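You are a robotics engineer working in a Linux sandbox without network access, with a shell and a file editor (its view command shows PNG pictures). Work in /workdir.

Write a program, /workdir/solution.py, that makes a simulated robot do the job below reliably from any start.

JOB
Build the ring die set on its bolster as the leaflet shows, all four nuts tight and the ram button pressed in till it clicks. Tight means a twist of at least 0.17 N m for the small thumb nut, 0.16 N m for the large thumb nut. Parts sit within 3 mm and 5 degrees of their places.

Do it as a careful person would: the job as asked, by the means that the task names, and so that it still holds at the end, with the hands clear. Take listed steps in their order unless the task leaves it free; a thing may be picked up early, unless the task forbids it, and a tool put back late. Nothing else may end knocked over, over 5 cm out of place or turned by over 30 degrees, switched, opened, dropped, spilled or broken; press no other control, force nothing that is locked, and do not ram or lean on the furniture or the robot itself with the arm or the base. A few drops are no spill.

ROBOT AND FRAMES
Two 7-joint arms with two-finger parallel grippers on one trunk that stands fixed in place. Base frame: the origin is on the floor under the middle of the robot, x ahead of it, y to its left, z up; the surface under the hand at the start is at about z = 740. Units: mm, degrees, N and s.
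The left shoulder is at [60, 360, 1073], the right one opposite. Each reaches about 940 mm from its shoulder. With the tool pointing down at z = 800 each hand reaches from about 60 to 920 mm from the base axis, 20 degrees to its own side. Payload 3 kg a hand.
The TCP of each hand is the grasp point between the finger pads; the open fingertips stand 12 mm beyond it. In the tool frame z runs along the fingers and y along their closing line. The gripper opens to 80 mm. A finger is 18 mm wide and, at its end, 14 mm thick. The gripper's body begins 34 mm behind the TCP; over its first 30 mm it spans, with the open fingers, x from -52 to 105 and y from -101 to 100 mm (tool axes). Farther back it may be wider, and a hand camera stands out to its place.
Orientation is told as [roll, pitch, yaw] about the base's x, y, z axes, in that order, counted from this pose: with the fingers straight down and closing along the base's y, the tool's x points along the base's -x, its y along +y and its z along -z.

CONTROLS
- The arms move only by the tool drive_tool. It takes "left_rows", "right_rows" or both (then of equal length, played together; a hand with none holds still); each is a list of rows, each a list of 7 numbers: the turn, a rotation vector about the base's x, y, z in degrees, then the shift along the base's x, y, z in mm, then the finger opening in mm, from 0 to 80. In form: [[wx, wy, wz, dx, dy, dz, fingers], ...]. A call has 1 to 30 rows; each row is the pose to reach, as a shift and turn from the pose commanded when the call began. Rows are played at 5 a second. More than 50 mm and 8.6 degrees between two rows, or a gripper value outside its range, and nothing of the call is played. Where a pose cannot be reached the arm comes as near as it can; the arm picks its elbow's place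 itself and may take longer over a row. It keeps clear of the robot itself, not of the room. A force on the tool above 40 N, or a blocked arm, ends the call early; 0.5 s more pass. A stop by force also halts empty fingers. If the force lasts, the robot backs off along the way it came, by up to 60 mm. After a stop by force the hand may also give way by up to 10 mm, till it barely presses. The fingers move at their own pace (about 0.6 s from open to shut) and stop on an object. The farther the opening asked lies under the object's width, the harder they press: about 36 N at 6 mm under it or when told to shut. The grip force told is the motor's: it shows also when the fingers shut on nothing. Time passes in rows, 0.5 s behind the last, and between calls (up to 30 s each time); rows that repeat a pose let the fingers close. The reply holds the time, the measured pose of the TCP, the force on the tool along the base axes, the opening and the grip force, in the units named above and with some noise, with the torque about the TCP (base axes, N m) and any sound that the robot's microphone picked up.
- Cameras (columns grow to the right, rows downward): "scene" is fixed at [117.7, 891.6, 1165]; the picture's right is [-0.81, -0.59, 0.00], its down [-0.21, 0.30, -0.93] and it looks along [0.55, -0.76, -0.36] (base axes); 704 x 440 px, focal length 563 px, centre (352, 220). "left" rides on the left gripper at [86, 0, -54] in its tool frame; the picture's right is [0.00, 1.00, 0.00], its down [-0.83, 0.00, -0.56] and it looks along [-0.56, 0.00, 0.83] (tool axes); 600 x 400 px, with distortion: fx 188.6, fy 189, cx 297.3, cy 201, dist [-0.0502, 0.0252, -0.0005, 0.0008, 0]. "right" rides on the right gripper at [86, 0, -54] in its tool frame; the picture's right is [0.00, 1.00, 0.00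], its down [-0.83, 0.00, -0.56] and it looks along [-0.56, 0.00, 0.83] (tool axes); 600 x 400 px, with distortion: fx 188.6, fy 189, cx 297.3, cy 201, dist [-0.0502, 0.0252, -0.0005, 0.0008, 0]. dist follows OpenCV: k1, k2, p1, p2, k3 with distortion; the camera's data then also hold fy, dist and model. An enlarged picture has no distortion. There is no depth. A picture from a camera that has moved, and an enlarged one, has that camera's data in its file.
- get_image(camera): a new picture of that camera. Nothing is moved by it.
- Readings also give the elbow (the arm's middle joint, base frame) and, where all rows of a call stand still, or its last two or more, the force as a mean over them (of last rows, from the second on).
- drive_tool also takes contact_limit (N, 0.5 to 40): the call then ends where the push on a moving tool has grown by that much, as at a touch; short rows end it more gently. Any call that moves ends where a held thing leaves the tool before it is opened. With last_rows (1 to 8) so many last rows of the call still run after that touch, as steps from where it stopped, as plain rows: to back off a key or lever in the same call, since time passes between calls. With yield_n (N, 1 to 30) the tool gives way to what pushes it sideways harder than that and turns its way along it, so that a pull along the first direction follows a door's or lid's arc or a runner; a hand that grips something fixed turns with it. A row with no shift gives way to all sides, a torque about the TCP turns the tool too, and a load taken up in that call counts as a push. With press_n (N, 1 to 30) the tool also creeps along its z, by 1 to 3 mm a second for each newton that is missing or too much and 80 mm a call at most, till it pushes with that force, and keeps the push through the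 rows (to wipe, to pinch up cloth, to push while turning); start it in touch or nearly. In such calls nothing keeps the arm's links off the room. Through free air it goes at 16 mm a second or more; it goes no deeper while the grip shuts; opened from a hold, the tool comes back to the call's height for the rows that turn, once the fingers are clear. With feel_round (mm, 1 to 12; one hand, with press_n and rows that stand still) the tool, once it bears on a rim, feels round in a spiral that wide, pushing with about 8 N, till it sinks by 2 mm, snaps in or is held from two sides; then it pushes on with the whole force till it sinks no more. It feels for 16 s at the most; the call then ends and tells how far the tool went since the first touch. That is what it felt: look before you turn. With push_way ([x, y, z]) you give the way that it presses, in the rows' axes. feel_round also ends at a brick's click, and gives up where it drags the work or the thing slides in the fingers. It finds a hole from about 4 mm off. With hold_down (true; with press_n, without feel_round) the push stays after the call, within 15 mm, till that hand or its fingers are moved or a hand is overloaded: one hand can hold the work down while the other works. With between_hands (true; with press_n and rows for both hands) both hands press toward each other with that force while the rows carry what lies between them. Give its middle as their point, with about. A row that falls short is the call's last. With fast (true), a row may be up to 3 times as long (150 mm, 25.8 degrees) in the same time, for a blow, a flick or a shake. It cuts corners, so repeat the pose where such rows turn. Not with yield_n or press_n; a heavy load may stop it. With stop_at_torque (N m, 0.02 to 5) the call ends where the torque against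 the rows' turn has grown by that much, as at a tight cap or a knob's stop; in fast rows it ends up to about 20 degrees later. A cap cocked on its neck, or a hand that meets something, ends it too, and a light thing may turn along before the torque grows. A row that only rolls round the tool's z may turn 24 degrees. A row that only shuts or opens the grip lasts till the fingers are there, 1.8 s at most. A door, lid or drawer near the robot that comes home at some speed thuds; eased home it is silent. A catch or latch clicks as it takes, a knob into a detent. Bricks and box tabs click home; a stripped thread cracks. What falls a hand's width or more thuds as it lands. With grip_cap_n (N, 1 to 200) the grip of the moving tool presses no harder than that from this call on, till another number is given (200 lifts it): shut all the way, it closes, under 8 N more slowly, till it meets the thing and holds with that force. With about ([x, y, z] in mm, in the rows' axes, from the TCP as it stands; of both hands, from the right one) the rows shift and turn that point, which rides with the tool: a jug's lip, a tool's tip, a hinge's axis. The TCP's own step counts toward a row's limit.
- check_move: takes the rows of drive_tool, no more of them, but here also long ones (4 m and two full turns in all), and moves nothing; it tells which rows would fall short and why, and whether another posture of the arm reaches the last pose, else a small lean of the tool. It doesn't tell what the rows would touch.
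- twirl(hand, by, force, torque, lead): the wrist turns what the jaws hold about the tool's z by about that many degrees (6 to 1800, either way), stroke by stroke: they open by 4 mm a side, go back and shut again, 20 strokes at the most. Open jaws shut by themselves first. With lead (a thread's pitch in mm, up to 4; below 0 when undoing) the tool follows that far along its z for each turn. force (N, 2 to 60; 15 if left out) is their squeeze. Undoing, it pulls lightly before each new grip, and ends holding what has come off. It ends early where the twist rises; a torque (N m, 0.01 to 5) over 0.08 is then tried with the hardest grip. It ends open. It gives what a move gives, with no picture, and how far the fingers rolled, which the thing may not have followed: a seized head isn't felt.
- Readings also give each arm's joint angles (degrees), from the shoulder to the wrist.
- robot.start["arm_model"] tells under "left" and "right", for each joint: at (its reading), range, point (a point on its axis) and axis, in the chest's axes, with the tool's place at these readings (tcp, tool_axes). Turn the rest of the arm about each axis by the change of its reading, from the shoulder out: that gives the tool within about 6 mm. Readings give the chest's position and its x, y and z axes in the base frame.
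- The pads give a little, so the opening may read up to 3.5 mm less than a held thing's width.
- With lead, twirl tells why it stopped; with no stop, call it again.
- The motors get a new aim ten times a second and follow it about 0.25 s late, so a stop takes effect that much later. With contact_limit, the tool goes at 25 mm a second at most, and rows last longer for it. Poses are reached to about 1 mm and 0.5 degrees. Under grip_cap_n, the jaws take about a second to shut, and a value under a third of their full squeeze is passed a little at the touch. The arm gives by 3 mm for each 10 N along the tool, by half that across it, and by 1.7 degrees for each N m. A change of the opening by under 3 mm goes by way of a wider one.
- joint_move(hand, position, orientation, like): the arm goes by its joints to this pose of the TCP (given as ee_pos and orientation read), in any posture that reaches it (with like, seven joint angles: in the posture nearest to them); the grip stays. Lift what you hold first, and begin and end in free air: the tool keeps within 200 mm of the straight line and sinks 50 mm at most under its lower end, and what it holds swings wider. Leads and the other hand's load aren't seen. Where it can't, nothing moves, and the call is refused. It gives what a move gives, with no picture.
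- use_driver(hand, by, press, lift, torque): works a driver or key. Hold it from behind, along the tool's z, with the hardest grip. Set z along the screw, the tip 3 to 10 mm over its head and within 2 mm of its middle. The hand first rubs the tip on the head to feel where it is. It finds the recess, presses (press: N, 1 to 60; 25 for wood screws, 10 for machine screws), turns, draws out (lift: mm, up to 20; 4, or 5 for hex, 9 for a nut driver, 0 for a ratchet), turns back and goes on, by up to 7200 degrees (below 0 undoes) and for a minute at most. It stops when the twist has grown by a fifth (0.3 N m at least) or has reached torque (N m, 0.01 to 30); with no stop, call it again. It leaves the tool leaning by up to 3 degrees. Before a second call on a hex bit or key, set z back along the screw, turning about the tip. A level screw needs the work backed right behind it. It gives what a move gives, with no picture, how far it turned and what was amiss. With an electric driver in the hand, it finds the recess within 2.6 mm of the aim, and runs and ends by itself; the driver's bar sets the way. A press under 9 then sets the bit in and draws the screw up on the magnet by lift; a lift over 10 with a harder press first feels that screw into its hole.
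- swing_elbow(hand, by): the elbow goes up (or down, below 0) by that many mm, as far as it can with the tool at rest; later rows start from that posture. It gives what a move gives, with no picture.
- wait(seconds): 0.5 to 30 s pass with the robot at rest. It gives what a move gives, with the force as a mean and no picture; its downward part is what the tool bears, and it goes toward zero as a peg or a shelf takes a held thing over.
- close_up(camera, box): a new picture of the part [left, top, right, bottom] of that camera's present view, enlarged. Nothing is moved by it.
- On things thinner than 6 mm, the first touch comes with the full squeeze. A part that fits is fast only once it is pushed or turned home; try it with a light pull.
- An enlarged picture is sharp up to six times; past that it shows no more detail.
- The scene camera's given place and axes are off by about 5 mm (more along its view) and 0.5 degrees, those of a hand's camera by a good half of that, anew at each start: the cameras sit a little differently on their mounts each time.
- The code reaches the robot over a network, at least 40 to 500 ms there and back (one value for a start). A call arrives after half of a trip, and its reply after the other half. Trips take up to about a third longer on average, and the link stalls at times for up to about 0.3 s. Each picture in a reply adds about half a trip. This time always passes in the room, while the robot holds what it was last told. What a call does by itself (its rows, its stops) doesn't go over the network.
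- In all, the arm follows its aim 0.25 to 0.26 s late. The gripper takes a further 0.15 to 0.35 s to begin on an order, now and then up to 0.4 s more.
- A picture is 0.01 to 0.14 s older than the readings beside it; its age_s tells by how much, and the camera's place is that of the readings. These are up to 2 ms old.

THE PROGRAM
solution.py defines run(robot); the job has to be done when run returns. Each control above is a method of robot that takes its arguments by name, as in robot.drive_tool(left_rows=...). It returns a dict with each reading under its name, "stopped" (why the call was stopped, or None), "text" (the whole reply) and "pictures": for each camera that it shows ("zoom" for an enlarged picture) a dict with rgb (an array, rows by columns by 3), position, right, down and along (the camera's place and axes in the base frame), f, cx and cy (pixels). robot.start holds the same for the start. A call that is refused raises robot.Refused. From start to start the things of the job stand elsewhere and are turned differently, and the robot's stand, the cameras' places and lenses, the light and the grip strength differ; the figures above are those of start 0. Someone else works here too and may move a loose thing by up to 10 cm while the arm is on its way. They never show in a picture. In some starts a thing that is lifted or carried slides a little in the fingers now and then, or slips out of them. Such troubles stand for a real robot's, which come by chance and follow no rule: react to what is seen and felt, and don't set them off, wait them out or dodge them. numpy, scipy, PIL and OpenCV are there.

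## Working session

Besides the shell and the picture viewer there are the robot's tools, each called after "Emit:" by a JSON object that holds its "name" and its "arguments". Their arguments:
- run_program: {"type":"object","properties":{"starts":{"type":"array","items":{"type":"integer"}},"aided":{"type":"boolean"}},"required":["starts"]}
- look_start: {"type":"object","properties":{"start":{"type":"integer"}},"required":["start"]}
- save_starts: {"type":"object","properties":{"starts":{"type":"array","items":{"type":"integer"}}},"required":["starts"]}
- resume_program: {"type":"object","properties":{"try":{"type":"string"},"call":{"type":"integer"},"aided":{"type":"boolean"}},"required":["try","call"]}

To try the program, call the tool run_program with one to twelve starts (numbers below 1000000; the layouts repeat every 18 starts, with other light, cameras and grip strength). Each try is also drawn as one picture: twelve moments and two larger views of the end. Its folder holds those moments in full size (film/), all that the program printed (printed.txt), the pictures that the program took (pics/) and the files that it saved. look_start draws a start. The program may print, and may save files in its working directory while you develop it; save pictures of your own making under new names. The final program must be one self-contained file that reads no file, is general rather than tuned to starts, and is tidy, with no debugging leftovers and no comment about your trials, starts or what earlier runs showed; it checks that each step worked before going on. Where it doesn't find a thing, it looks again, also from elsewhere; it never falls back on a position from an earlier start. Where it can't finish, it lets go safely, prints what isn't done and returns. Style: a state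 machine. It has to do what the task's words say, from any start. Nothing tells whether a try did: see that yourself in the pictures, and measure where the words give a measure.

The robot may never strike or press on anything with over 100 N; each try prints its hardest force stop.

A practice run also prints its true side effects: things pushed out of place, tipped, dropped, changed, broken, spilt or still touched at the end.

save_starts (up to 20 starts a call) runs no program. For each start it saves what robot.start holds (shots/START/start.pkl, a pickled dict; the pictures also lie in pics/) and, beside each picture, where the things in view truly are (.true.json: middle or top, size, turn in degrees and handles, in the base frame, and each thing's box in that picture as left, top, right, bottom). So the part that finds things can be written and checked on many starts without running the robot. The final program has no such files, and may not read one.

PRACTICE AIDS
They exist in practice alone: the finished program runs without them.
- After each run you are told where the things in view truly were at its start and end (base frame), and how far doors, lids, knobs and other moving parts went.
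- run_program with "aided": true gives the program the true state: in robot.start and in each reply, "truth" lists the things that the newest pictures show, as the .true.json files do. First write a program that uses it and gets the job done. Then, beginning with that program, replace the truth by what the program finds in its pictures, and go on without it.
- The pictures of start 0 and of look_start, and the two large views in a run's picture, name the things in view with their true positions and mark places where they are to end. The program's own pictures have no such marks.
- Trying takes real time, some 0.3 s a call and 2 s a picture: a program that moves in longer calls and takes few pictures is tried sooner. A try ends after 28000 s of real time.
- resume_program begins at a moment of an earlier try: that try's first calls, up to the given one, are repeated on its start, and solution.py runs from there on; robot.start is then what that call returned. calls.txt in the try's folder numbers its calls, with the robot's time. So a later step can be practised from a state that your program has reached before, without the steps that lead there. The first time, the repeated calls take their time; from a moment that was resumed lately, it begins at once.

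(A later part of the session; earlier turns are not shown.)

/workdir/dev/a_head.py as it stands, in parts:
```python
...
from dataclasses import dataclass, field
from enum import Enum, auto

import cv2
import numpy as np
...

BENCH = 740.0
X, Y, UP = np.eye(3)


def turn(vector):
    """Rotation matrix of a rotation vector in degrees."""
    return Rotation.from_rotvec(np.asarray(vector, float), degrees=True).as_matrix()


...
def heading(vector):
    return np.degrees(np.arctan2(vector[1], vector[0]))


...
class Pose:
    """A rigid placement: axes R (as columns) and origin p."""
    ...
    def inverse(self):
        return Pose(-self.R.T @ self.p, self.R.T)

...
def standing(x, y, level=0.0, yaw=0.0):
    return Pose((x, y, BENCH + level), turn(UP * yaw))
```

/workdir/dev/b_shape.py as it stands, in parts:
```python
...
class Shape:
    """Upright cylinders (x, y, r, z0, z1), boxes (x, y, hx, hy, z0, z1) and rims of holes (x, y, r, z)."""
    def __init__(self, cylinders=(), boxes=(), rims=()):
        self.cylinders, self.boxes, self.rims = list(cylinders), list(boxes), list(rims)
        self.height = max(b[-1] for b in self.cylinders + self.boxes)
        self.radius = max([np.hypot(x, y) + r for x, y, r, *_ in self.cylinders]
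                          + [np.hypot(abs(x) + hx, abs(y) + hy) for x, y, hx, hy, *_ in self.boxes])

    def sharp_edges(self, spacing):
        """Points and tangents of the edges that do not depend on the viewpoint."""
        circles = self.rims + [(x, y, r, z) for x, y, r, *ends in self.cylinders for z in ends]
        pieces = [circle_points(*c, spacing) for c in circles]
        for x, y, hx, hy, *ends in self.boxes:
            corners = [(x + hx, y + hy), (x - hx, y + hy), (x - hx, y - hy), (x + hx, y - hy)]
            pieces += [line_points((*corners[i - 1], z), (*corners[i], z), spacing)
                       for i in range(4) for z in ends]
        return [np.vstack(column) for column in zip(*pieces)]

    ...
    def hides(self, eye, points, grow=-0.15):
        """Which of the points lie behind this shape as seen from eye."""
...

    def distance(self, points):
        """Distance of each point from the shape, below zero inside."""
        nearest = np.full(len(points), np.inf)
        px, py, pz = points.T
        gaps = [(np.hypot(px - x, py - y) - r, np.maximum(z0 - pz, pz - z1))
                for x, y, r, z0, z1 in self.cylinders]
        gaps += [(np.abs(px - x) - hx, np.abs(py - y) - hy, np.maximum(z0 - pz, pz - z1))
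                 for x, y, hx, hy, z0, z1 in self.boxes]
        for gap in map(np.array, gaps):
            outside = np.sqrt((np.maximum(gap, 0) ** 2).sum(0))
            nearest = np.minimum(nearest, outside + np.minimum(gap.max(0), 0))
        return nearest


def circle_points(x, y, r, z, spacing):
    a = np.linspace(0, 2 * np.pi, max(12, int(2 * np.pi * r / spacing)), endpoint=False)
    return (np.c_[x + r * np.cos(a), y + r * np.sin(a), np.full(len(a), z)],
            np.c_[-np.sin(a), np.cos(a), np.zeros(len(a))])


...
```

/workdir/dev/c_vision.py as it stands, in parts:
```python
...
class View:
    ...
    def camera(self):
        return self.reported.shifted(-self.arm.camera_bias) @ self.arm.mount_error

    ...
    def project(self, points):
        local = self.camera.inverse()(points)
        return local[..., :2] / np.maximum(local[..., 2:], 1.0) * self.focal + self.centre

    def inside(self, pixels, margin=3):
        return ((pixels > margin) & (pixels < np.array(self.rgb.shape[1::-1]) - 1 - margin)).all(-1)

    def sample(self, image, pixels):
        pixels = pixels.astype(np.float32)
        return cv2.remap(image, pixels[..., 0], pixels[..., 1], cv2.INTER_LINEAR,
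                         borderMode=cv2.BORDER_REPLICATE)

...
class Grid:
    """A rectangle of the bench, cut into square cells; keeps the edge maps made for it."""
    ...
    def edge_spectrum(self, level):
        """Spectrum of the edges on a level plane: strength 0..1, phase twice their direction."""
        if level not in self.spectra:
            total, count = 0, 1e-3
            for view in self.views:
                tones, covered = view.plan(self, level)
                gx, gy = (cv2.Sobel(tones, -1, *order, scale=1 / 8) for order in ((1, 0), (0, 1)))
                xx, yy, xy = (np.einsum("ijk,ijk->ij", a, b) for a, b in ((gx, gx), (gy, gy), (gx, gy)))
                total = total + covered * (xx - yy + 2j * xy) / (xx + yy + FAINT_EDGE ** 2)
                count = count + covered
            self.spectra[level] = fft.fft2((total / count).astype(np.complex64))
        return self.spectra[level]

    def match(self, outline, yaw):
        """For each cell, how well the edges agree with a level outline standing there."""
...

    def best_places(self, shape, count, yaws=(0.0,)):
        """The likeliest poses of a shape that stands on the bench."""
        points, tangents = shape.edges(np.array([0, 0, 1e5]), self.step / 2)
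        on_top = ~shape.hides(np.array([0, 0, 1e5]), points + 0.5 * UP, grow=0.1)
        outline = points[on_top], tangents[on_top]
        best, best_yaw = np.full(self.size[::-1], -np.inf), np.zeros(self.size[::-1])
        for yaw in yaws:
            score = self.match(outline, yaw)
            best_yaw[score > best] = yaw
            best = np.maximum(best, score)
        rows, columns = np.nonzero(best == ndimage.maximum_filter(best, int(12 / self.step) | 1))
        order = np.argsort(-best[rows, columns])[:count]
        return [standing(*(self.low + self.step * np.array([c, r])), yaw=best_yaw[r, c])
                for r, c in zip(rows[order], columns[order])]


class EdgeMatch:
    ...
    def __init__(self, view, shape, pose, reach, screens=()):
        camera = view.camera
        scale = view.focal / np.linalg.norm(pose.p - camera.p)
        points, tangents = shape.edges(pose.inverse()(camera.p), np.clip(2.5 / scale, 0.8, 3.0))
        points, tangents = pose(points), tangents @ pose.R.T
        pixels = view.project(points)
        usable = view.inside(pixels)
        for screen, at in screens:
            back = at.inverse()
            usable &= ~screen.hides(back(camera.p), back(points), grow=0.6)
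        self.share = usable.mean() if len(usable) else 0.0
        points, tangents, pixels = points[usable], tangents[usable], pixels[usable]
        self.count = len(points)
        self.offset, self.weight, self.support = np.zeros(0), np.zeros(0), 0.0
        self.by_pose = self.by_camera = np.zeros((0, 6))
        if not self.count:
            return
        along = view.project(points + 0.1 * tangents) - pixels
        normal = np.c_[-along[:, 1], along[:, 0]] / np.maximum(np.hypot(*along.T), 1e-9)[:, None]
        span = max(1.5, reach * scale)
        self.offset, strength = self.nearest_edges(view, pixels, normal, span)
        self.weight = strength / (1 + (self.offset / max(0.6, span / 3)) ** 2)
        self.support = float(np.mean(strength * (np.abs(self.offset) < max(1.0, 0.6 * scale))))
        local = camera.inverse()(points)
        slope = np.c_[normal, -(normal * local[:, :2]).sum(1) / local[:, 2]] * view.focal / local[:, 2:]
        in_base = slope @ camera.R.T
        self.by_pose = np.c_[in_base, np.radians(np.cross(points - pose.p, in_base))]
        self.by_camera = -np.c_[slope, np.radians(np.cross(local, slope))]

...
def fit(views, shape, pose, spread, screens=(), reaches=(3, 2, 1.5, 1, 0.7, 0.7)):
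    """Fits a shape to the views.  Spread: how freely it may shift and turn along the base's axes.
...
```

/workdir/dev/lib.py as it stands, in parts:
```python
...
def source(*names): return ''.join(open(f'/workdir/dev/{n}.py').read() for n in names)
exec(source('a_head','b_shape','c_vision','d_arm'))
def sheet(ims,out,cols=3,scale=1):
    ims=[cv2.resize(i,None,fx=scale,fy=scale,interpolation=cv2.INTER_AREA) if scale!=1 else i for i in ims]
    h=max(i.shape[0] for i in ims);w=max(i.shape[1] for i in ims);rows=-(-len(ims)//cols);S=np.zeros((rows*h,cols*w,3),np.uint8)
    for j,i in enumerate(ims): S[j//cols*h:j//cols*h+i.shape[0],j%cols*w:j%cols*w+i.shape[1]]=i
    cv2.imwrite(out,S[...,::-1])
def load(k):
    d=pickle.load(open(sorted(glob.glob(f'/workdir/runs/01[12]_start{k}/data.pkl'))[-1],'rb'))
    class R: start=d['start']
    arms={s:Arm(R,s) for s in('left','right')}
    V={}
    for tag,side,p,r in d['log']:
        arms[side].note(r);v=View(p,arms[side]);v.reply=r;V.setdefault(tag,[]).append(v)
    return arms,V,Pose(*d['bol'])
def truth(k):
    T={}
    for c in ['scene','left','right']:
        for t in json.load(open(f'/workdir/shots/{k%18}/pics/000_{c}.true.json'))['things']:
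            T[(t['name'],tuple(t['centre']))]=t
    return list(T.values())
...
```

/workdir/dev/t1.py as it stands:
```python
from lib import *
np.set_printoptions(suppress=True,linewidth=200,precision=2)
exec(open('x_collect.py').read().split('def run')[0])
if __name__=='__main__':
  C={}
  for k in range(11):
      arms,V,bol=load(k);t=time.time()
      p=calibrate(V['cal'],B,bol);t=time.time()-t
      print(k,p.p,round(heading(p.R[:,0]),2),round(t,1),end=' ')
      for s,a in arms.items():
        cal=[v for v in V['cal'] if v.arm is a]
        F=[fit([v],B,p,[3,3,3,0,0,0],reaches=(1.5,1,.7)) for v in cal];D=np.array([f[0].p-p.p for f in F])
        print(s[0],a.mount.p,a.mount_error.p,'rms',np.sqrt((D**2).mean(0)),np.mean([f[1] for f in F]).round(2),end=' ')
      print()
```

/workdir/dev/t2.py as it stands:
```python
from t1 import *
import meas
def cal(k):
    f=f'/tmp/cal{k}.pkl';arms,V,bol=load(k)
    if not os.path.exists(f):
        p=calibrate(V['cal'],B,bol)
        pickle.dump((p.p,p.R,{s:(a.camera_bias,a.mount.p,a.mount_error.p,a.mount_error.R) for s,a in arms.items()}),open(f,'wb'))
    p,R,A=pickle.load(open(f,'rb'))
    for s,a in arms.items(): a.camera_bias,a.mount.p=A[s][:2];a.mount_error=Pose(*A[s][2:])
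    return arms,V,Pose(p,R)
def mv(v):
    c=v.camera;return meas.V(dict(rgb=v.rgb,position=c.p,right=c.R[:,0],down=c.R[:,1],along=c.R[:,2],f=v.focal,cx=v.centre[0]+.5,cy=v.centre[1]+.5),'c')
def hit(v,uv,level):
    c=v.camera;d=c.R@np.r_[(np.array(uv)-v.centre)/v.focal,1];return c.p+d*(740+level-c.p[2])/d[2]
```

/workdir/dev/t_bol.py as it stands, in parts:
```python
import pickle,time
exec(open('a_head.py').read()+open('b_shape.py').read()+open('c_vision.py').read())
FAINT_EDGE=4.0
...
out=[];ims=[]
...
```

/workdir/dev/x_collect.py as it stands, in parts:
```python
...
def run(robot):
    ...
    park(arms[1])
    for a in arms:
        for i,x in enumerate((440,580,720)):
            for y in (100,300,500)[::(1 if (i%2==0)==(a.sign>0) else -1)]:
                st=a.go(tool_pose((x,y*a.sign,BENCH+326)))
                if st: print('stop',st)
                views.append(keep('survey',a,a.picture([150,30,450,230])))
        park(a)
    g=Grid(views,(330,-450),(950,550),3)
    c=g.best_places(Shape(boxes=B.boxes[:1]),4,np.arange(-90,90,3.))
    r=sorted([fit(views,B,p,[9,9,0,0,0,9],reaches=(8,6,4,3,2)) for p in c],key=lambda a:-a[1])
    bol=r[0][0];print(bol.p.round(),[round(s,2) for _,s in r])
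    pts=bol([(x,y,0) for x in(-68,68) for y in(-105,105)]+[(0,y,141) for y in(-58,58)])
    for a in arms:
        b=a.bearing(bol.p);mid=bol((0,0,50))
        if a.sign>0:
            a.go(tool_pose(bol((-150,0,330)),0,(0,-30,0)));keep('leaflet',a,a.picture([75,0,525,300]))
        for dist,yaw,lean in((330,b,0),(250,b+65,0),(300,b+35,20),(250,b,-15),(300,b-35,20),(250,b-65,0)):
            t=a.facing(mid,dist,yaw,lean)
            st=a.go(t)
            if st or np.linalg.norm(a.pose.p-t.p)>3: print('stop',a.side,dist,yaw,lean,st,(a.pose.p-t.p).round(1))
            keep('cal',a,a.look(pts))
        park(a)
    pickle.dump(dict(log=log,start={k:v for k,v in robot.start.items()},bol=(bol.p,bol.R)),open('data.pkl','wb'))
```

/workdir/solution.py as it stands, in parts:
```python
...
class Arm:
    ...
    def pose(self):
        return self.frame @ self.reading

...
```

```bash
cd /workdir/dev; python3 - <<'E'
s=open('b_shape.py').read()
s=s.replace('''    def distance(self, points):''','''    def surface(self, spacing):
        """Points spread over the outside of the shape, its edges and corners included."""
        def steps(low, high):
            return np.linspace(low, high, int(np.ceil((high - low) / spacing)) + 1)

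        pieces = []
        for x, y, r, z0, z1 in self.cylinders:
            rings = [(r, z) for z in steps(z0, z1)] + [(q, z) for q in steps(0, r)[:-1] for z in (z0, z1)]
            pieces += [circle_points(x, y, *ring, spacing)[0] for ring in rings]
        for x, y, hx, hy, z0, z1 in self.boxes:
            block = np.stack(np.meshgrid(steps(x - hx, x + hx), steps(y - hy, y + hy), steps(z0, z1)), -1)
            shell = np.ones(block.shape[:3], bool)
            shell[1:-1, 1:-1, 1:-1] = False
            pieces.append(block[shell])
        points = np.vstack(pieces)
        outside = self.distance(points) > -0.01
        for x, y, r, _ in self.rims:
            outside &= np.hypot(points[:, 0] - x, points[:, 1] - y) >= r
        return points[outside]

    def distance(self, points):''')
open('b_shape.py','w').write(s)
E
cat > e_parts.py <<'E'
# ---------------------------------------------------------------- the die set

def turned_part(*steps, bore=0.0):
    """A round part of (radius, top) steps from the foot up."""
    feet = [0.0] + [top for _, top in steps]
    return Shape([(0, 0, r, foot, top) for (r, top), foot in zip(steps, feet)],
                 rims=[(0, 0, bore, feet[-1])] * (bore > 0))


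def plate(length, width, height, middle_hole, end_hole, reach):
    return Shape(boxes=[(0, 0, length / 2, width / 2, 0, height)],
                 rims=[(0, 0, middle_hole, height), (reach, 0, end_hole, height), (-reach, 0, end_hole, height)])


CENTRE = [(0, 0)]
STUDS = [(46, 0), (-46, 0)]
POSTS = [(0, 58), (0, -58)]
BOLSTER_PLATE = (0, 0, 68, 85, 0, 20)
BOLSTER = Shape(
    [(*at, *size) for at in POSTS for size in ((8, 20, 121), (3.85, 121, 141.5))]
    + [(*at, *size) for at in STUDS for size in ((8.8, 20, 38), (2.8, 38, 61))],
    [BOLSTER_PLATE, (0, 96, 12, 11, 0, 8), (0, -96, 12, 11, 0, 8)], [(0, 0, 11.6, 20)])
LEAFLET = Shape(boxes=[(150, 0, 150, 210, -1, 0)])
LEAFLET_STAND = Pose((0, 0, 5.5), turn(-60.5 * Y))
LEAFLET_FOOT = Shape(boxes=[(90, 0, 90, 210, 0, 6)])
HOLDER = Shape([(0, 0, 12.6, 28.4, 40.2)], [(34, 0, 60, 24, 0, 28.4)], [(68, 0, 8.7, 28.4)])


@dataclass(eq=False)
class Kind:
    """A kind of part.  Seats are places on the bolster, level is that of its foot there."""
    name: str
    shape: Shape
    colour: str
    seats: list
    level: float
    yaw: float = 0.0


ROD = Kind("core rod", turned_part((11, 6.5), (5, 79)), "steel", CENTRE, 14)
PAD = Kind("pressure pad", turned_part((17, 10), bore=6.8), "green", CENTRE, 20)
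LOWER_PUNCH = Kind("lower punch", turned_part((15, 8), (8, 50), bore=5.5), "steel", CENTRE, 30)
STRAP = Kind("clamp strap", plate(120, 34, 8, 9, 4.2, 46), "black", CENTRE, 38)
SMALL_NUT = Kind("small thumb nut", turned_part((7.4, 5), (12.4, 15), bore=3.35), "white", STUDS, 46)
SPRING = Kind("die spring", turned_part((14, 42), bore=9.7), "red", POSTS, 20)
BUSH = Kind("guide bush", turned_part((15, 5), (11.5, 17), bore=8.6), "brass", POSTS, 62)
DIE_PLATE = Kind("die plate", plate(152, 54, 12, 17.7, 12.2, 58), "steel", CENTRE, 67, 90)
RING_DIE = Kind("ring die", turned_part((16.5, 11.5), (21, 23.5), bore=9.7), "black", CENTRE, 67.5)
COLLAR = Kind("stop collar", turned_part((15, 35), bore=9.6), "black", POSTS, 79)
TOP_PLATE = Kind("top plate", plate(152, 44, 10, 8.7, 8.7, 58), "blue", CENTRE, 114, 90)
LARGE_NUT = Kind("large thumb nut", turned_part((9, 4.5), (15, 14.8), bore=4.4), "brass", POSTS, 124)
UPPER_PUNCH = Kind("upper punch", turned_part((8, 37), (14, 49), bore=6.4), "steel", CENTRE, 87)
BUTTON = Kind("ram button", turned_part((6, 8.4), (12.6, 20.2)), "black", CENTRE, 127.6)
LEAFLET_ORDER = [ROD, PAD, LOWER_PUNCH, STRAP, SMALL_NUT, SPRING, BUSH, DIE_PLATE, RING_DIE, COLLAR,
                 TOP_PLATE, LARGE_NUT, UPPER_PUNCH, BUTTON]

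E
cat > t3.py <<'E'
from t2 import *
import lib
exec(source('e_parts'),lib.__dict__);from lib import *
def colour(views,shape,pose):
    pts=pose(shape.surface(2.0));pts=pts[shape.distance(pose.inverse()(pts))<1];out=[]
    for v in views:
        back=pose.inverse();P=pts[~shape.hides(back(v.camera.p),back(pts))];px=v.project(P)
        if v.inside(px).mean()<.6: continue
        px=px[v.inside(px)]
        c=np.median(v.sample(v.rgb,px[None])[0],0)
        ring=v.project(pose(circle_points(0,0,shape.radius+25,0,6)[0]));ring=ring[v.inside(ring)]
        if len(ring)<5: continue
        w=np.median(v.sample(v.rgb,ring[None])[0],0)
        out.append(np.log((c+8.)/(w+8.)))
    if not out: return np.full(3,np.nan)
    o=np.array(out);return np.median(np.c_[o[:,0]-o[:,1],o[:,2]-o[:,1],o[:,1]],0)
if __name__=='__main__':
  R={}
  for k in range(11):
    arms,V,bol=cal(k)
    for t in truth(k):
        kind=[q for q in LEAFLET_ORDER if q.name==t['name']][0];sh=HOLDER if kind is BUTTON else kind.shape
        yaw=t['yaw']+(180 if kind is BUTTON else 90 if kind is STRAP else 0)
        if kind.yaw and t['size'][1]>t['size'][0]: yaw+=90
        p0=standing(*t['centre'][:2],yaw=yaw)
        views=[v for v in V['survey'] if v.inside(v.project(p0.p[None]),-20).all()]
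        p,s=fit(views,sh,p0,[5,5,0,0,0,5],reaches=(3,2,1.5,1))
        R.setdefault(kind.name,[]).append(np.r_[p.p[:2]-p0.p[:2],s,colour(views,sh,p),len(views)])
  for n,r in R.items():
    r=np.array(r);print(f'{n:16s}',np.abs(r[:,:2]).max(0),'sup',r[:,2].min().round(2),r[:,2].mean().round(2),'col',r[:,3:6].min(0),r[:,3:6].max(0),r[:,6].min())
E
python3 t3.py
```

```text
core rod         [0.48 0.68] sup 0.51 0.6 col [-0.14  0.05 -0.25] [-0.06  0.19 -0.14] 6.0
pressure pad     [0.7  0.74] sup 0.56 0.7 col [-1.02 -0.22 -0.1 ] [-0.52 -0.05  0.04] 3.0
lower punch      [0.88 0.82] sup 0.57 0.66 col [-0.17  0.14 -0.28] [-0.1   0.2  -0.17] 3.0
clamp strap      [0.54 0.65] sup 0.72 0.79 col [-0.31  0.31 -1.  ] [-0.19  0.42 -0.45] 5.0
die spring       [1.05 1.29] sup 0.52 0.63 col [ 0.53  0.01 -1.07] [ 0.64  0.16 -0.64] 3.0
guide bush       [0.62 0.85] sup 0.43 0.62 col [ 0.04 -0.52 -0.56] [ 0.09 -0.3  -0.24] 3.0
stop collar      [0.93 1.17] sup 0.56 0.67 col [-0.12  0.03 -1.01] [-0.01  0.26 -0.67] 3.0
die plate        [0.72 0.55] sup 0.83 0.89 col [-0.24  0.29 -0.22] [-0.2   0.33  0.37] 3.0
ring die         [0.88 0.78] sup 0.53 0.64 col [-0.24  0.21 -0.54] [-0.18  0.31 -0.33] 5.0
top plate        [0.9  0.81] sup 0.77 0.9 col [-0.81  0.64 -0.28] [-0.46  0.82 -0.15] 4.0
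upper punch      [0.83 0.87] sup 0.51 0.59 col [-0.13  0.04 -0.25] [-0.04  0.17 -0.14] 4.0
ram button       [0.67 0.72] sup 0.61 0.75 col [-0.22  0.19 -0.13] [-0.13  0.29  0.13] 6.0
small thumb nut  [0.6 0.9] sup 0.68 0.72 col [-0.2   0.19  0.16] [-0.14  0.27  0.34] 5.0
```

```bash
cd /workdir/dev; python3 - <<'E'
s=open('b_shape.py').read()
s=s.replace('''    def distance(self, points):''','''    def core(self):
        """Points well inside the material."""
        across = np.arange(-self.radius, self.radius, max(2, self.radius / 15))
        points = np.stack(np.meshgrid(across, across, np.arange(2, self.height, 2.5)), -1).reshape(-1, 3)
        inside = self.distance(points) < -1.5
        for x, y, r, _ in self.rims:
            inside &= np.hypot(points[:, 0] - x, points[:, 1] - y) > r + 1
        return points[inside]

    def distance(self, points):''')
open('b_shape.py','w').write(s)
E
cat > t3.py <<'E'
from t2 import *
import lib
exec(source('e_parts'),lib.__dict__);from lib import *
def colour(views,shape,pose):
    core,ring=pose(shape.core()),pose(circle_points(0,0,shape.radius+25,0,6)[0]);out=[]
    for v in views:
        px=[v.project(p) for p in (core,ring)];ins=[v.inside(p) for p in px]
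        if ins[0].mean()<.6 or ins[1].sum()<5: continue
        c,w=(np.median(v.sample(v.tones,p[i][None])[0],0) for p,i in zip(px,ins))
        out.append(c-w)
    o=np.array(out);return np.median(np.c_[o[:,0]-o[:,1],o[:,2]-o[:,1],o[:,1]],0)
if __name__=='__main__':
  R={}
  for k in range(11):
    arms,V,bol=cal(k)
    for t in truth(k):
        kind=[q for q in LEAFLET_ORDER if q.name==t['name']][0];sh=HOLDER if kind is BUTTON else kind.shape
        yaw=t['yaw']+(180 if kind is BUTTON else 90 if kind is STRAP else 0)
        if kind.yaw and t['size'][1]>t['size'][0]: yaw+=90
        p0=standing(*t['centre'][:2],yaw=yaw)
        views=[v for v in V['survey'] if v.inside(v.project(p0.p[None]),-20).all()]
        p,s=fit(views,sh,p0,[5,5,0,0,0,5],reaches=(1.5,1))
        R.setdefault(kind.name,[]).append(np.r_[colour(views,sh,p)])
  for n,r in R.items():
    r=np.array(r);print(f'{n:16s}',r.min(0).round(),np.median(r,0).round(),r.max(0).round())
E
python3 t3.py
```

```text
core rod         [-12.   7. -22.] [ -8.  12. -16.] [ -6.  14. -11.]
pressure pad     [-77. -17.  -1.] [-69. -15.   5.] [-53.  -6.  14.]
lower punch      [-17.  18. -21.] [-15.  19. -14.] [-13.  21.  -3.]
clamp strap      [-23.  23. -65.] [-22.  29. -55.] [-19.  31. -29.]
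die spring       [ 33.  10. -66.] [ 45.  13. -56.] [ 50.  15. -50.]
guide bush       [  1. -30. -43.] [  3. -23. -35.] [  4. -18. -18.]
stop collar      [-15.  13. -70.] [-12.  16. -62.] [ -9.  20. -55.]
die plate        [-20.  22. -15.] [-19.  24.   4.] [-15.  26.  40.]
ring die         [-19.  21. -41.] [-19.  24. -34.] [-17.  25. -23.]
top plate        [-60.  51. -19.] [-54.  60. -15.] [-41.  62.  -9.]
upper punch      [-19.  18. -13.] [-17.  19.  -7.] [-14.  21.   6.]
ram button       [-20.  20.   1.] [-19.  23.   6.] [-18.  25.  16.]
small thumb nut  [-18.  16.  38.] [-16.  19.  43.] [-16.  21.  50.]
```

```bash
cd /workdir/dev; cat > f_find.py <<'E'
# ---------------------------------------------------------------- finding things

ON_BENCH = [6, 6, 0, 0, 0, 6]
# Red less green, blue less green and brightness, each against the bench top around the part.
COLOURS = {"steel": (-15, 18, 0), "black": (-17, 22, -50), "white": (-16, 19, 43), "green": (-67, -13, 5),
           "red": (43, 13, -56), "brass": (3, -24, -30), "blue": (-52, 58, -15)}


@dataclass(eq=False)
class Thing:
    """A part where it was last seen, or something else that is in the way."""
    shape: Shape
    pose: Pose
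    kind: Kind = None
    score: float = 1.0

    def distance(self, points):
        return self.shape.distance(self.pose.inverse()(points))

    def hides(self, eye, points):
        back = self.pose.inverse()
        return self.shape.hides(back(eye), back(points), grow=0.6)

    def overlaps(self, other):
        return (np.linalg.norm(self.pose.p - other.pose.p) < self.shape.radius + other.shape.radius + 80
                and min(b.distance(a.pose(a.shape.core)).min(initial=9)
                        for a, b in ((self, other), (other, self))) < 0)


def off_colour(views, shape, pose, colour):
    """How far a thing's colour is from the one named; up to 1 is a match."""
    core, around = pose(shape.core), pose(circle_points(0, 0, shape.radius + 25, 0, 6)[0])
    samples = []
    for view in views:
        patches = [pixels[view.inside(pixels)] for pixels in (view.project(core), view.project(around))]
        if len(patches[0]) > 0.6 * len(core) and len(patches[1]) > 4:
            own, bench = (np.median(view.sample(view.tones, pixels[None])[0], 0) for pixels in patches)
            red, green, blue = own - bench
            samples.append((red - green, blue - green, green))
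    if not samples:
        return 1.0
    return np.linalg.norm((np.median(samples, 0) - COLOURS[colour]) / (16, 16, 50))


def showing(views, pose):
    return [view for view in views if view.inside(view.project(pose.p), -15)]


def rate(views, kind, guess, screens):
    """Fits a kind of part, as it stands on the bench, near a guess."""
    views = showing(views, guess)
    pose, support = fit(views, kind.at_rest, guess, ON_BENCH, screens, reaches=(4, 2.5, 1.5, 1))
    penalty = 0.25 * max(0.0, off_colour(views, kind.at_rest, pose, kind.colour) - 1)
    return Thing(kind.at_rest, pose, kind, support - penalty)


def find_parts(grid, wanted, known):
    """The best matches for the wanted kinds (each as often as it is listed), clear of the known things."""
    screens = [thing for thing in known if thing.shape.height > 100 or thing.shape is LEAFLET]
    sightings = []
    for kind in dict.fromkeys(wanted):
        guesses = (Thing(kind.at_rest, pose) for pose in grid.best_places(kind.at_rest, 30))
        free = (guess for guess in guesses if not any(guess.overlaps(thing) for thing in known))
        sightings += [rate(grid.views, kind, guess.pose, screens)
                      for guess in itertools.islice(free, 5 + wanted.count(kind))]
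    found = []
    for sighting in sorted(sightings, key=lambda thing: -thing.score):
        lacking = wanted.count(sighting.kind) > sum(thing.kind is sighting.kind for thing in found)
        if lacking and sighting.score > 0.3 and not any(sighting.overlaps(thing) for thing in found):
            found.append(sighting)
    return found


def find_bolster(views):
    """Its pose and how well it is borne out.  Each camera is taken alone, as they do not agree yet."""
    results = []
    for arm in dict.fromkeys(view.arm for view in views):
        own = [view for view in views if view.arm is arm]
        for guess in Grid(own, *WORK_AREA, 4).best_places(Shape(boxes=[BOLSTER_PLATE]), 8):
            pose, support = fit(showing(own, guess), BOLSTER, guess, ON_BENCH, reaches=(8, 6, 4, 3, 2))
            results.append((pose, support - 0.25 * max(0.0, off_colour(own, BOLSTER, pose, "black") - 1)))
    pose, support = max(results, key=lambda result: result[1])
    return standing(*pose.p[:2], yaw=(heading(pose.R[:, 0]) + 90) % 180 - 90), support


def find_leaflet(views, bolster):
    """The card's pose and how well it is borne out."""
    x, _, top = LEAFLET_STAND((300, 0, 0))
    rails = Shape(boxes=[(0, 0, 0.5, 210, 0, LEAFLET_STAND.p[2]), (x, 0, 0.5, 210, top - 1, top)])
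    grid = Grid(views, bolster.p[:2] + (60, -500), bolster.p[:2] + (560, 500), 3)
    return max((fit(views, LEAFLET, guess @ LEAFLET_STAND, [9, 30, 1, 0, 0.5, 5],
                    reaches=(30, 20, 12, 8, 5, 3, 2))
                for guess in grid.best_places(rails, 5, np.arange(-30, 31, 1.0))), key=lambda result: result[1])

E
python3 - <<'E'
s=open('b_shape.py').read()
s=s.replace("    def core(self):","    @cached_property\n    def core(self):").replace("np.arange(2, self.height, 2.5)), -1)","np.arange(2, self.height + 2, 2.5)), -1)")
s=s.replace('''    def sharp_edges(self''','''        self.round = not self.boxes
    def sharp_edges(self''').replace('''self.boxes])

        self.round = not self.boxes
''','''self.boxes])

''')
open('b_shape.py','w').write(s)
s=open('a_head.py').read()
s=s.replace("from enum import Enum, auto\n","from enum import Enum, auto\nfrom functools import cached_property\n").replace("BENCH = 740.0\n","BENCH = 740.0\nWORK_AREA = (260, -680), (1060, 780)\n")
open('a_head.py','w').write(s)
s=open('c_vision.py').read()
s=s.replace('''    def best_places(self, shape, count, yaws=(0.0,)):
        """The likeliest poses of a shape that stands on the bench."""
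''','''    def best_places(self, shape, count, yaws=None):
        """The likeliest poses of a shape that stands on the bench."""
        if yaws is None:
            lopsided = shape.boxes and shape.boxes[0][0] != 0
            yaws = np.arange(0, 360 if lopsided else 180, 3.0) if shape.boxes else [0.0]
''')
s=s.replace('''        for screen, at in screens:
            back = at.inverse()
            usable &= ~screen.hides(back(camera.p), back(points), grow=0.6)
''','''        for screen in screens:
            usable &= ~screen.hides(camera.p, points)
''')
open('c_vision.py','w').write(s)
s=open('e_parts.py').read()
s=s.replace('''    yaw: float = 0.0

''','''    yaw: float = 0.0

    @property
    def at_rest(self):
        """What is seen of it before it is picked up."""
        return HOLDER if self is BUTTON else self.shape

''')
open('e_parts.py','w').write(s)
s=open('lib.py').read()
s=s.replace("source('a_head','b_shape','c_vision','d_arm')","source('a_head','b_shape','c_vision','d_arm','e_parts','f_find')")
open('lib.py','w').write(s)
E
cat > t4.py <<'E'
from t2 import *
out={}
for k in map(int,sys.argv[1:]):
    arms,V,bol=load(k);t=time.time()
    b,s=find_bolster(V['survey']);print(k,b.p.round(),round(s,2),round(time.time()-t,1),end=' ')
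    if np.linalg.norm(b.p-bol.p)>20: print();continue
    arms,V,bol=cal(k);t=time.time()
    l,s=find_leaflet(V['survey']+V['leaflet'],bol);print('leaflet',l.p.round(),round(heading(l.R[:,0]),1),round(s,2),round(time.time()-t,1),end=' ')
    known=[Thing(BOLSTER,bol),Thing(LEAFLET,l),Thing(LEAFLET_FOOT,l@LEAFLET_STAND.inverse())];t=time.time()
    wanted=[q for q in LEAFLET_ORDER for _ in q.seats]
    F=find_parts(Grid(V['survey'],*WORK_AREA,2),wanted,known);print(len(F),round(time.time()-t,1))
    for t in truth(k):
        if not any(f.kind.name==t['name'] and np.linalg.norm(f.pose.p[:2]-t['centre'][:2])<3 for f in F): print('  MISSED',t['name'],t['centre'])
    print('   ',[(f.kind.name,f.pose.p[:2].round().tolist(),round(float(f.score),2)) for f in F if f.score<.5 or f.kind is LARGE_NUT])
    pickle.dump(dict(bol=(bol.p,bol.R),leaflet=(l.p,l.R),parts=[(f.kind.name,f.pose.p,f.pose.R) for f in F]),open(f'layout{k}.pkl','wb'))
E
export OMP_NUM_THREADS=1 OPENBLAS_NUM_THREADS=1; python3 t4.py 0 1 2 3 4 11 > /tmp/a.txt 2>&1 & python3 t4.py 5 6 7 8 9 10 > /tmp/b.txt 2>&1; wait; cat /tmp/a.txt /tmp/b.txt
```

```text
0 [666. 137. 740.] 0.74 4.8 leaflet [874. 216. 746.] -1.6 0.95 2.3 19 30.1
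    [('large thumb nut', [547.0, 247.0], 0.78), ('large thumb nut', [831.0, 329.0], 0.72)]
1 [614.  84. 740.] 0.6 4.2 leaflet [784.  99. 747.] 1.2 0.94 2.2 19 29.5
    [('large thumb nut', [762.0, 462.0], 0.73), ('large thumb nut', [778.0, 356.0], 0.71), ('core rod', [465.0, -45.0], 0.49), ('guide bush', [788.0, -167.0], 0.42)]
2 [614.  86. 740.] 0.71 5.4 leaflet [809. 184. 746.] -0.6 0.96 2.7 19 27.9
    [('large thumb nut', [558.0, 300.0], 0.79), ('large thumb nut', [548.0, 224.0], 0.77), ('guide bush', [868.0, -366.0], 0.49)]
3 [615.  88. 740.] 0.76 5.5 leaflet [819. 102. 746.] -1.1 0.98 3.8 18 38.6
  MISSED core rod [658.0, -432.0, 779.0]
    [('large thumb nut', [515.0, 487.0], 0.84), ('large thumb nut', [402.0, 245.0], 0.73)]
4 [615.  36. 740.] 0.58 6.4 leaflet [1038. -428.  746.] -0.5 0.45 3.1 19 34.4
    [('large thumb nut', [765.0, 363.0], 0.76), ('large thumb nut', [856.0, 364.0], 0.69)]
11 [617.  83. 740.] 0.41 6.2 
5 [611. -13. 740.] 0.69 5.7 leaflet [1038.  466.  746.] -0.3 0.54 2.2 19 31.8
    [('large thumb nut', [558.0, 123.0], 0.75), ('large thumb nut', [748.0, 128.0], 0.72)]
6 [613.  85. 740.] 0.69 4.3 leaflet [803.  85. 746.] -0.1 0.98 2.5 19 31.4
    [('large thumb nut', [696.0, 336.0], 0.77), ('large thumb nut', [905.0, 356.0], 0.76)]
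7 [667.  33. 740.] 0.75 4.5 leaflet [850.  87. 746.] -7.1 0.94 2.8 19 31.8
    [('large thumb nut', [521.0, 32.0], 0.77), ('large thumb nut', [749.0, 259.0], 0.69)]
8 [ 615. -116.  740.] 0.77 5.2 leaflet [818. -58. 747.] -3.8 0.96 3.7 19 39.4
    [('large thumb nut', [668.0, 186.0], 0.76), ('large thumb nut', [649.0, 75.0], 0.71), ('upper punch', [770.0, -533.0], 0.49)]
9 [618.  85. 740.] 0.55 7.2 leaflet [776. 124. 746.] 0.0 0.96 3.0 18 35.3
  MISSED core rod [736.0, -259.0, 779.0]
    [('large thumb nut', [687.0, 375.0], 0.78), ('large thumb nut', [720.0, 212.0], 0.75), ('guide bush', [826.0, -209.0], 0.45)]
10 [615. 189. 740.] 0.82 4.9 leaflet [1040. -216.  746.] 0.5 0.64 2.2 19 25.3
    [('large thumb nut', [660.0, 317.0], 0.7), ('large thumb nut', [775.0, 274.0], 0.67)]
```

```bash
cd /workdir/dev; cat > t5.py <<'E'
from t2 import *
import lib
for k in (1,3,8,9):
    arms,V,bol=cal(k)
    for step,faint in ((2,4),(1.3,4),(1.3,2)):
        lib.FAINT_EDGE=faint
        g=Grid(V['survey'],(300,-600),(1000,300),step);t=time.time();print(k,step,faint,end=': ')
        for kind in (ROD,LOWER_PUNCH,UPPER_PUNCH,BUSH,SMALL_NUT,SPRING):
            c=g.best_places(kind.shape,100)
            for q in truth(k):
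                if q['name']==kind.name: print(kind.name.split()[-1],next((i for i,p in enumerate(c) if np.linalg.norm(p.p[:2]-q['centre'][:2])<4),None),end='; ')
        print(round(time.time()-t,1))
E
python3 t5.py; python3 - <<'E'
from t2 import *
ims=[]
for k,kind,xy in((3,ROD,(658,-432)),(9,ROD,(736,-259)),(1,BUSH,(788,-167))):
    arms,V,bol=cal(k);p=standing(*xy)
    for v in (showing(V['survey'],p)*3)[:6]:
        u=v.project(p((0,0,kind.shape.height/2))).astype(int);im=cv2.copyMakeBorder(v.rgb,100,100,100,100,0)
        ims.append(cv2.resize(im[u[1]+40:u[1]+160,u[0]+40:u[0]+160],None,fx=2,fy=2))
sheet(ims,'../pics/m.png',6)
E
```

```text
1 2 4: rod 0; punch 0; punch 0; bush 3; bush 1; nut 1; spring 2; spring 0; 2.4
1 1.3 4: rod 0; punch 0; punch 0; bush 2; bush 0; nut 1; spring 1; spring 0; 5.3
1 1.3 2: rod 0; punch 0; punch 0; bush 3; bush 0; nut 1; spring 0; spring 1; 5.3
3 2 4: rod 3; punch 0; punch 0; bush 0; bush 3; nut 1; spring 1; spring 0; 2.4
3 1.3 4: rod 0; punch 0; punch 0; bush 0; bush 1; nut 1; spring 1; spring 0; 4.9
3 1.3 2: rod 0; punch 0; punch 0; bush 0; bush 1; nut 0; spring 1; spring 0; 4.6
8 2 4: rod 0; punch 0; punch 0; bush 1; bush 0; nut 1; spring 3; spring 1; 2.2
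8 1.3 4: rod 0; punch 0; punch 0; bush 1; bush 0; nut 1; spring 2; spring 0; 4.5
8 1.3 2: rod 0; punch 0; punch 0; bush 1; bush 0; nut 1; spring 2; spring 0; 4.6
9 2 4: rod 2; punch 0; punch 0; bush 0; bush 4; nut 1; spring 1; spring 0; 2.3
9 1.3 4: rod 0; punch 0; punch 0; bush 0; bush 3; nut 1; spring 1; spring 0; 5.1
9 1.3 2: rod 0; punch 0; punch 0; bush 0; bush 3; nut 1; spring 1; spring 0; 5.0
```

View /workdir/pics/m.png

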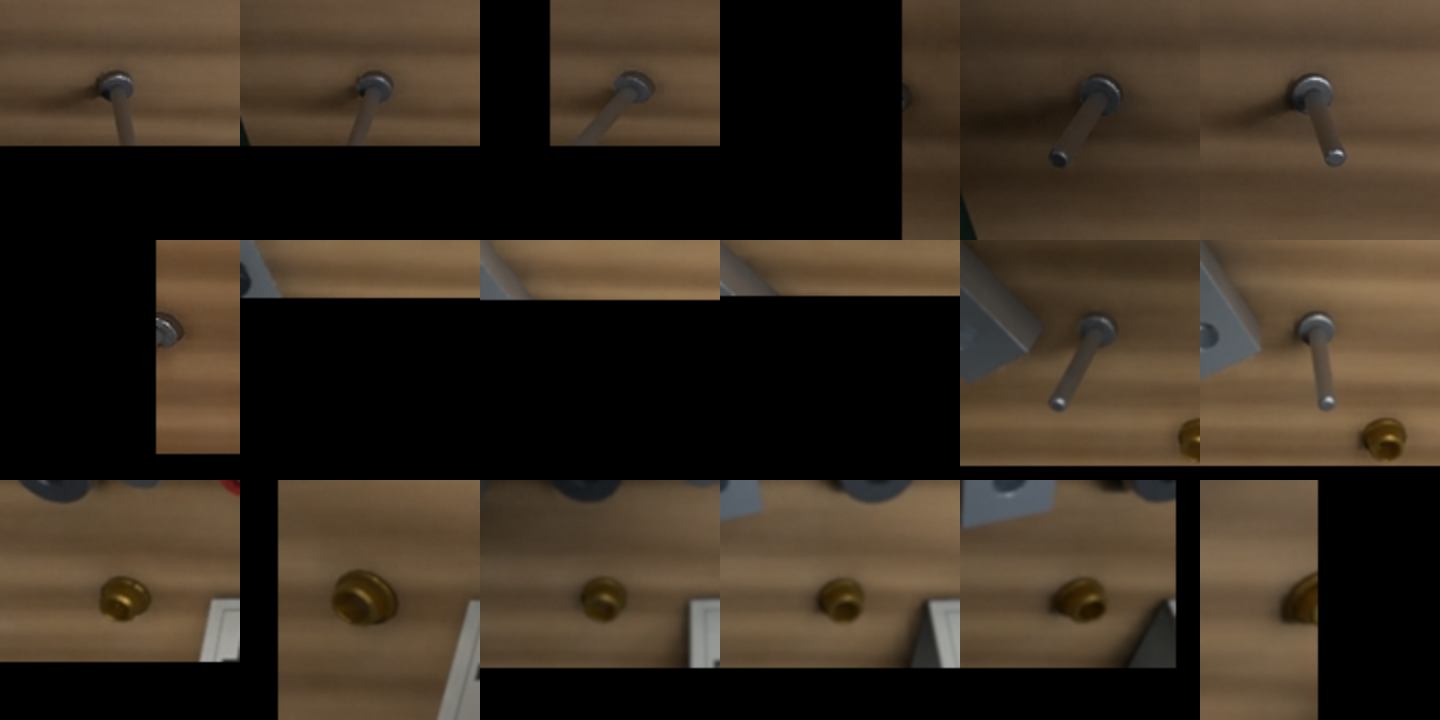

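```bash
cd /workdir/dev; python3 - <<'E'
s=open('c_vision.py').read()
s=s.replace("total, count = 0, 1e-3","total, count = 0, 0.5")
s=s.replace("int(12 / self.step) | 1))","int(max(12, shape.radius / 2) / self.step) | 1))")
open('c_vision.py','w').write(s)
s=open('f_find.py').read()
s=s.replace('''def showing(views, pose):
    return [view for view in views if view.inside(view.project(pose.p), -15)]
''','''def showing(views, pose, screens=()):
    return [view for view in views if view.inside(view.project(pose.p), -15)
            and not any(screen.hides(view.camera.p, pose([5 * UP]))[0] for screen in screens)]
''')
s=s.replace("    views = showing(views, guess)\n","    views = showing(views, guess, screens)\n")
s=s.replace('''grid.best_places(kind.at_rest, 30))
        free = (guess for guess in guesses if not any(guess.overlaps(thing) for thing in known))
''','''grid.best_places(kind.at_rest, 100))
        free = (guess for guess in guesses if showing(grid.views, guess.pose, screens)
                and not any(guess.overlaps(thing) for thing in known))
''')
s=s.replace("grid.best_places(rails, 5,","grid.best_places(rails, 10,")
open('f_find.py','w').write(s)
s=open('x_collect.py').read()
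a=s.index("    g=Grid(views");b=s.index("    pts=bol(")
s=s[:a]+"    bol,sup=find_bolster(views);print(bol.p.round(),round(sup,2))\n"+s[b:]
s=s.replace("            if st or np.linalg.norm(a.pose.p-t.p)>3: print('stop',a.side,dist,yaw,lean,st,(a.pose.p-t.p).round(1))\n","")
open('x_collect.py','w').write(s)
E
cat a_head.py b_shape.py c_vision.py d_arm.py e_parts.py f_find.py x_collect.py > ../solution.py
```

```text
(no output)
```

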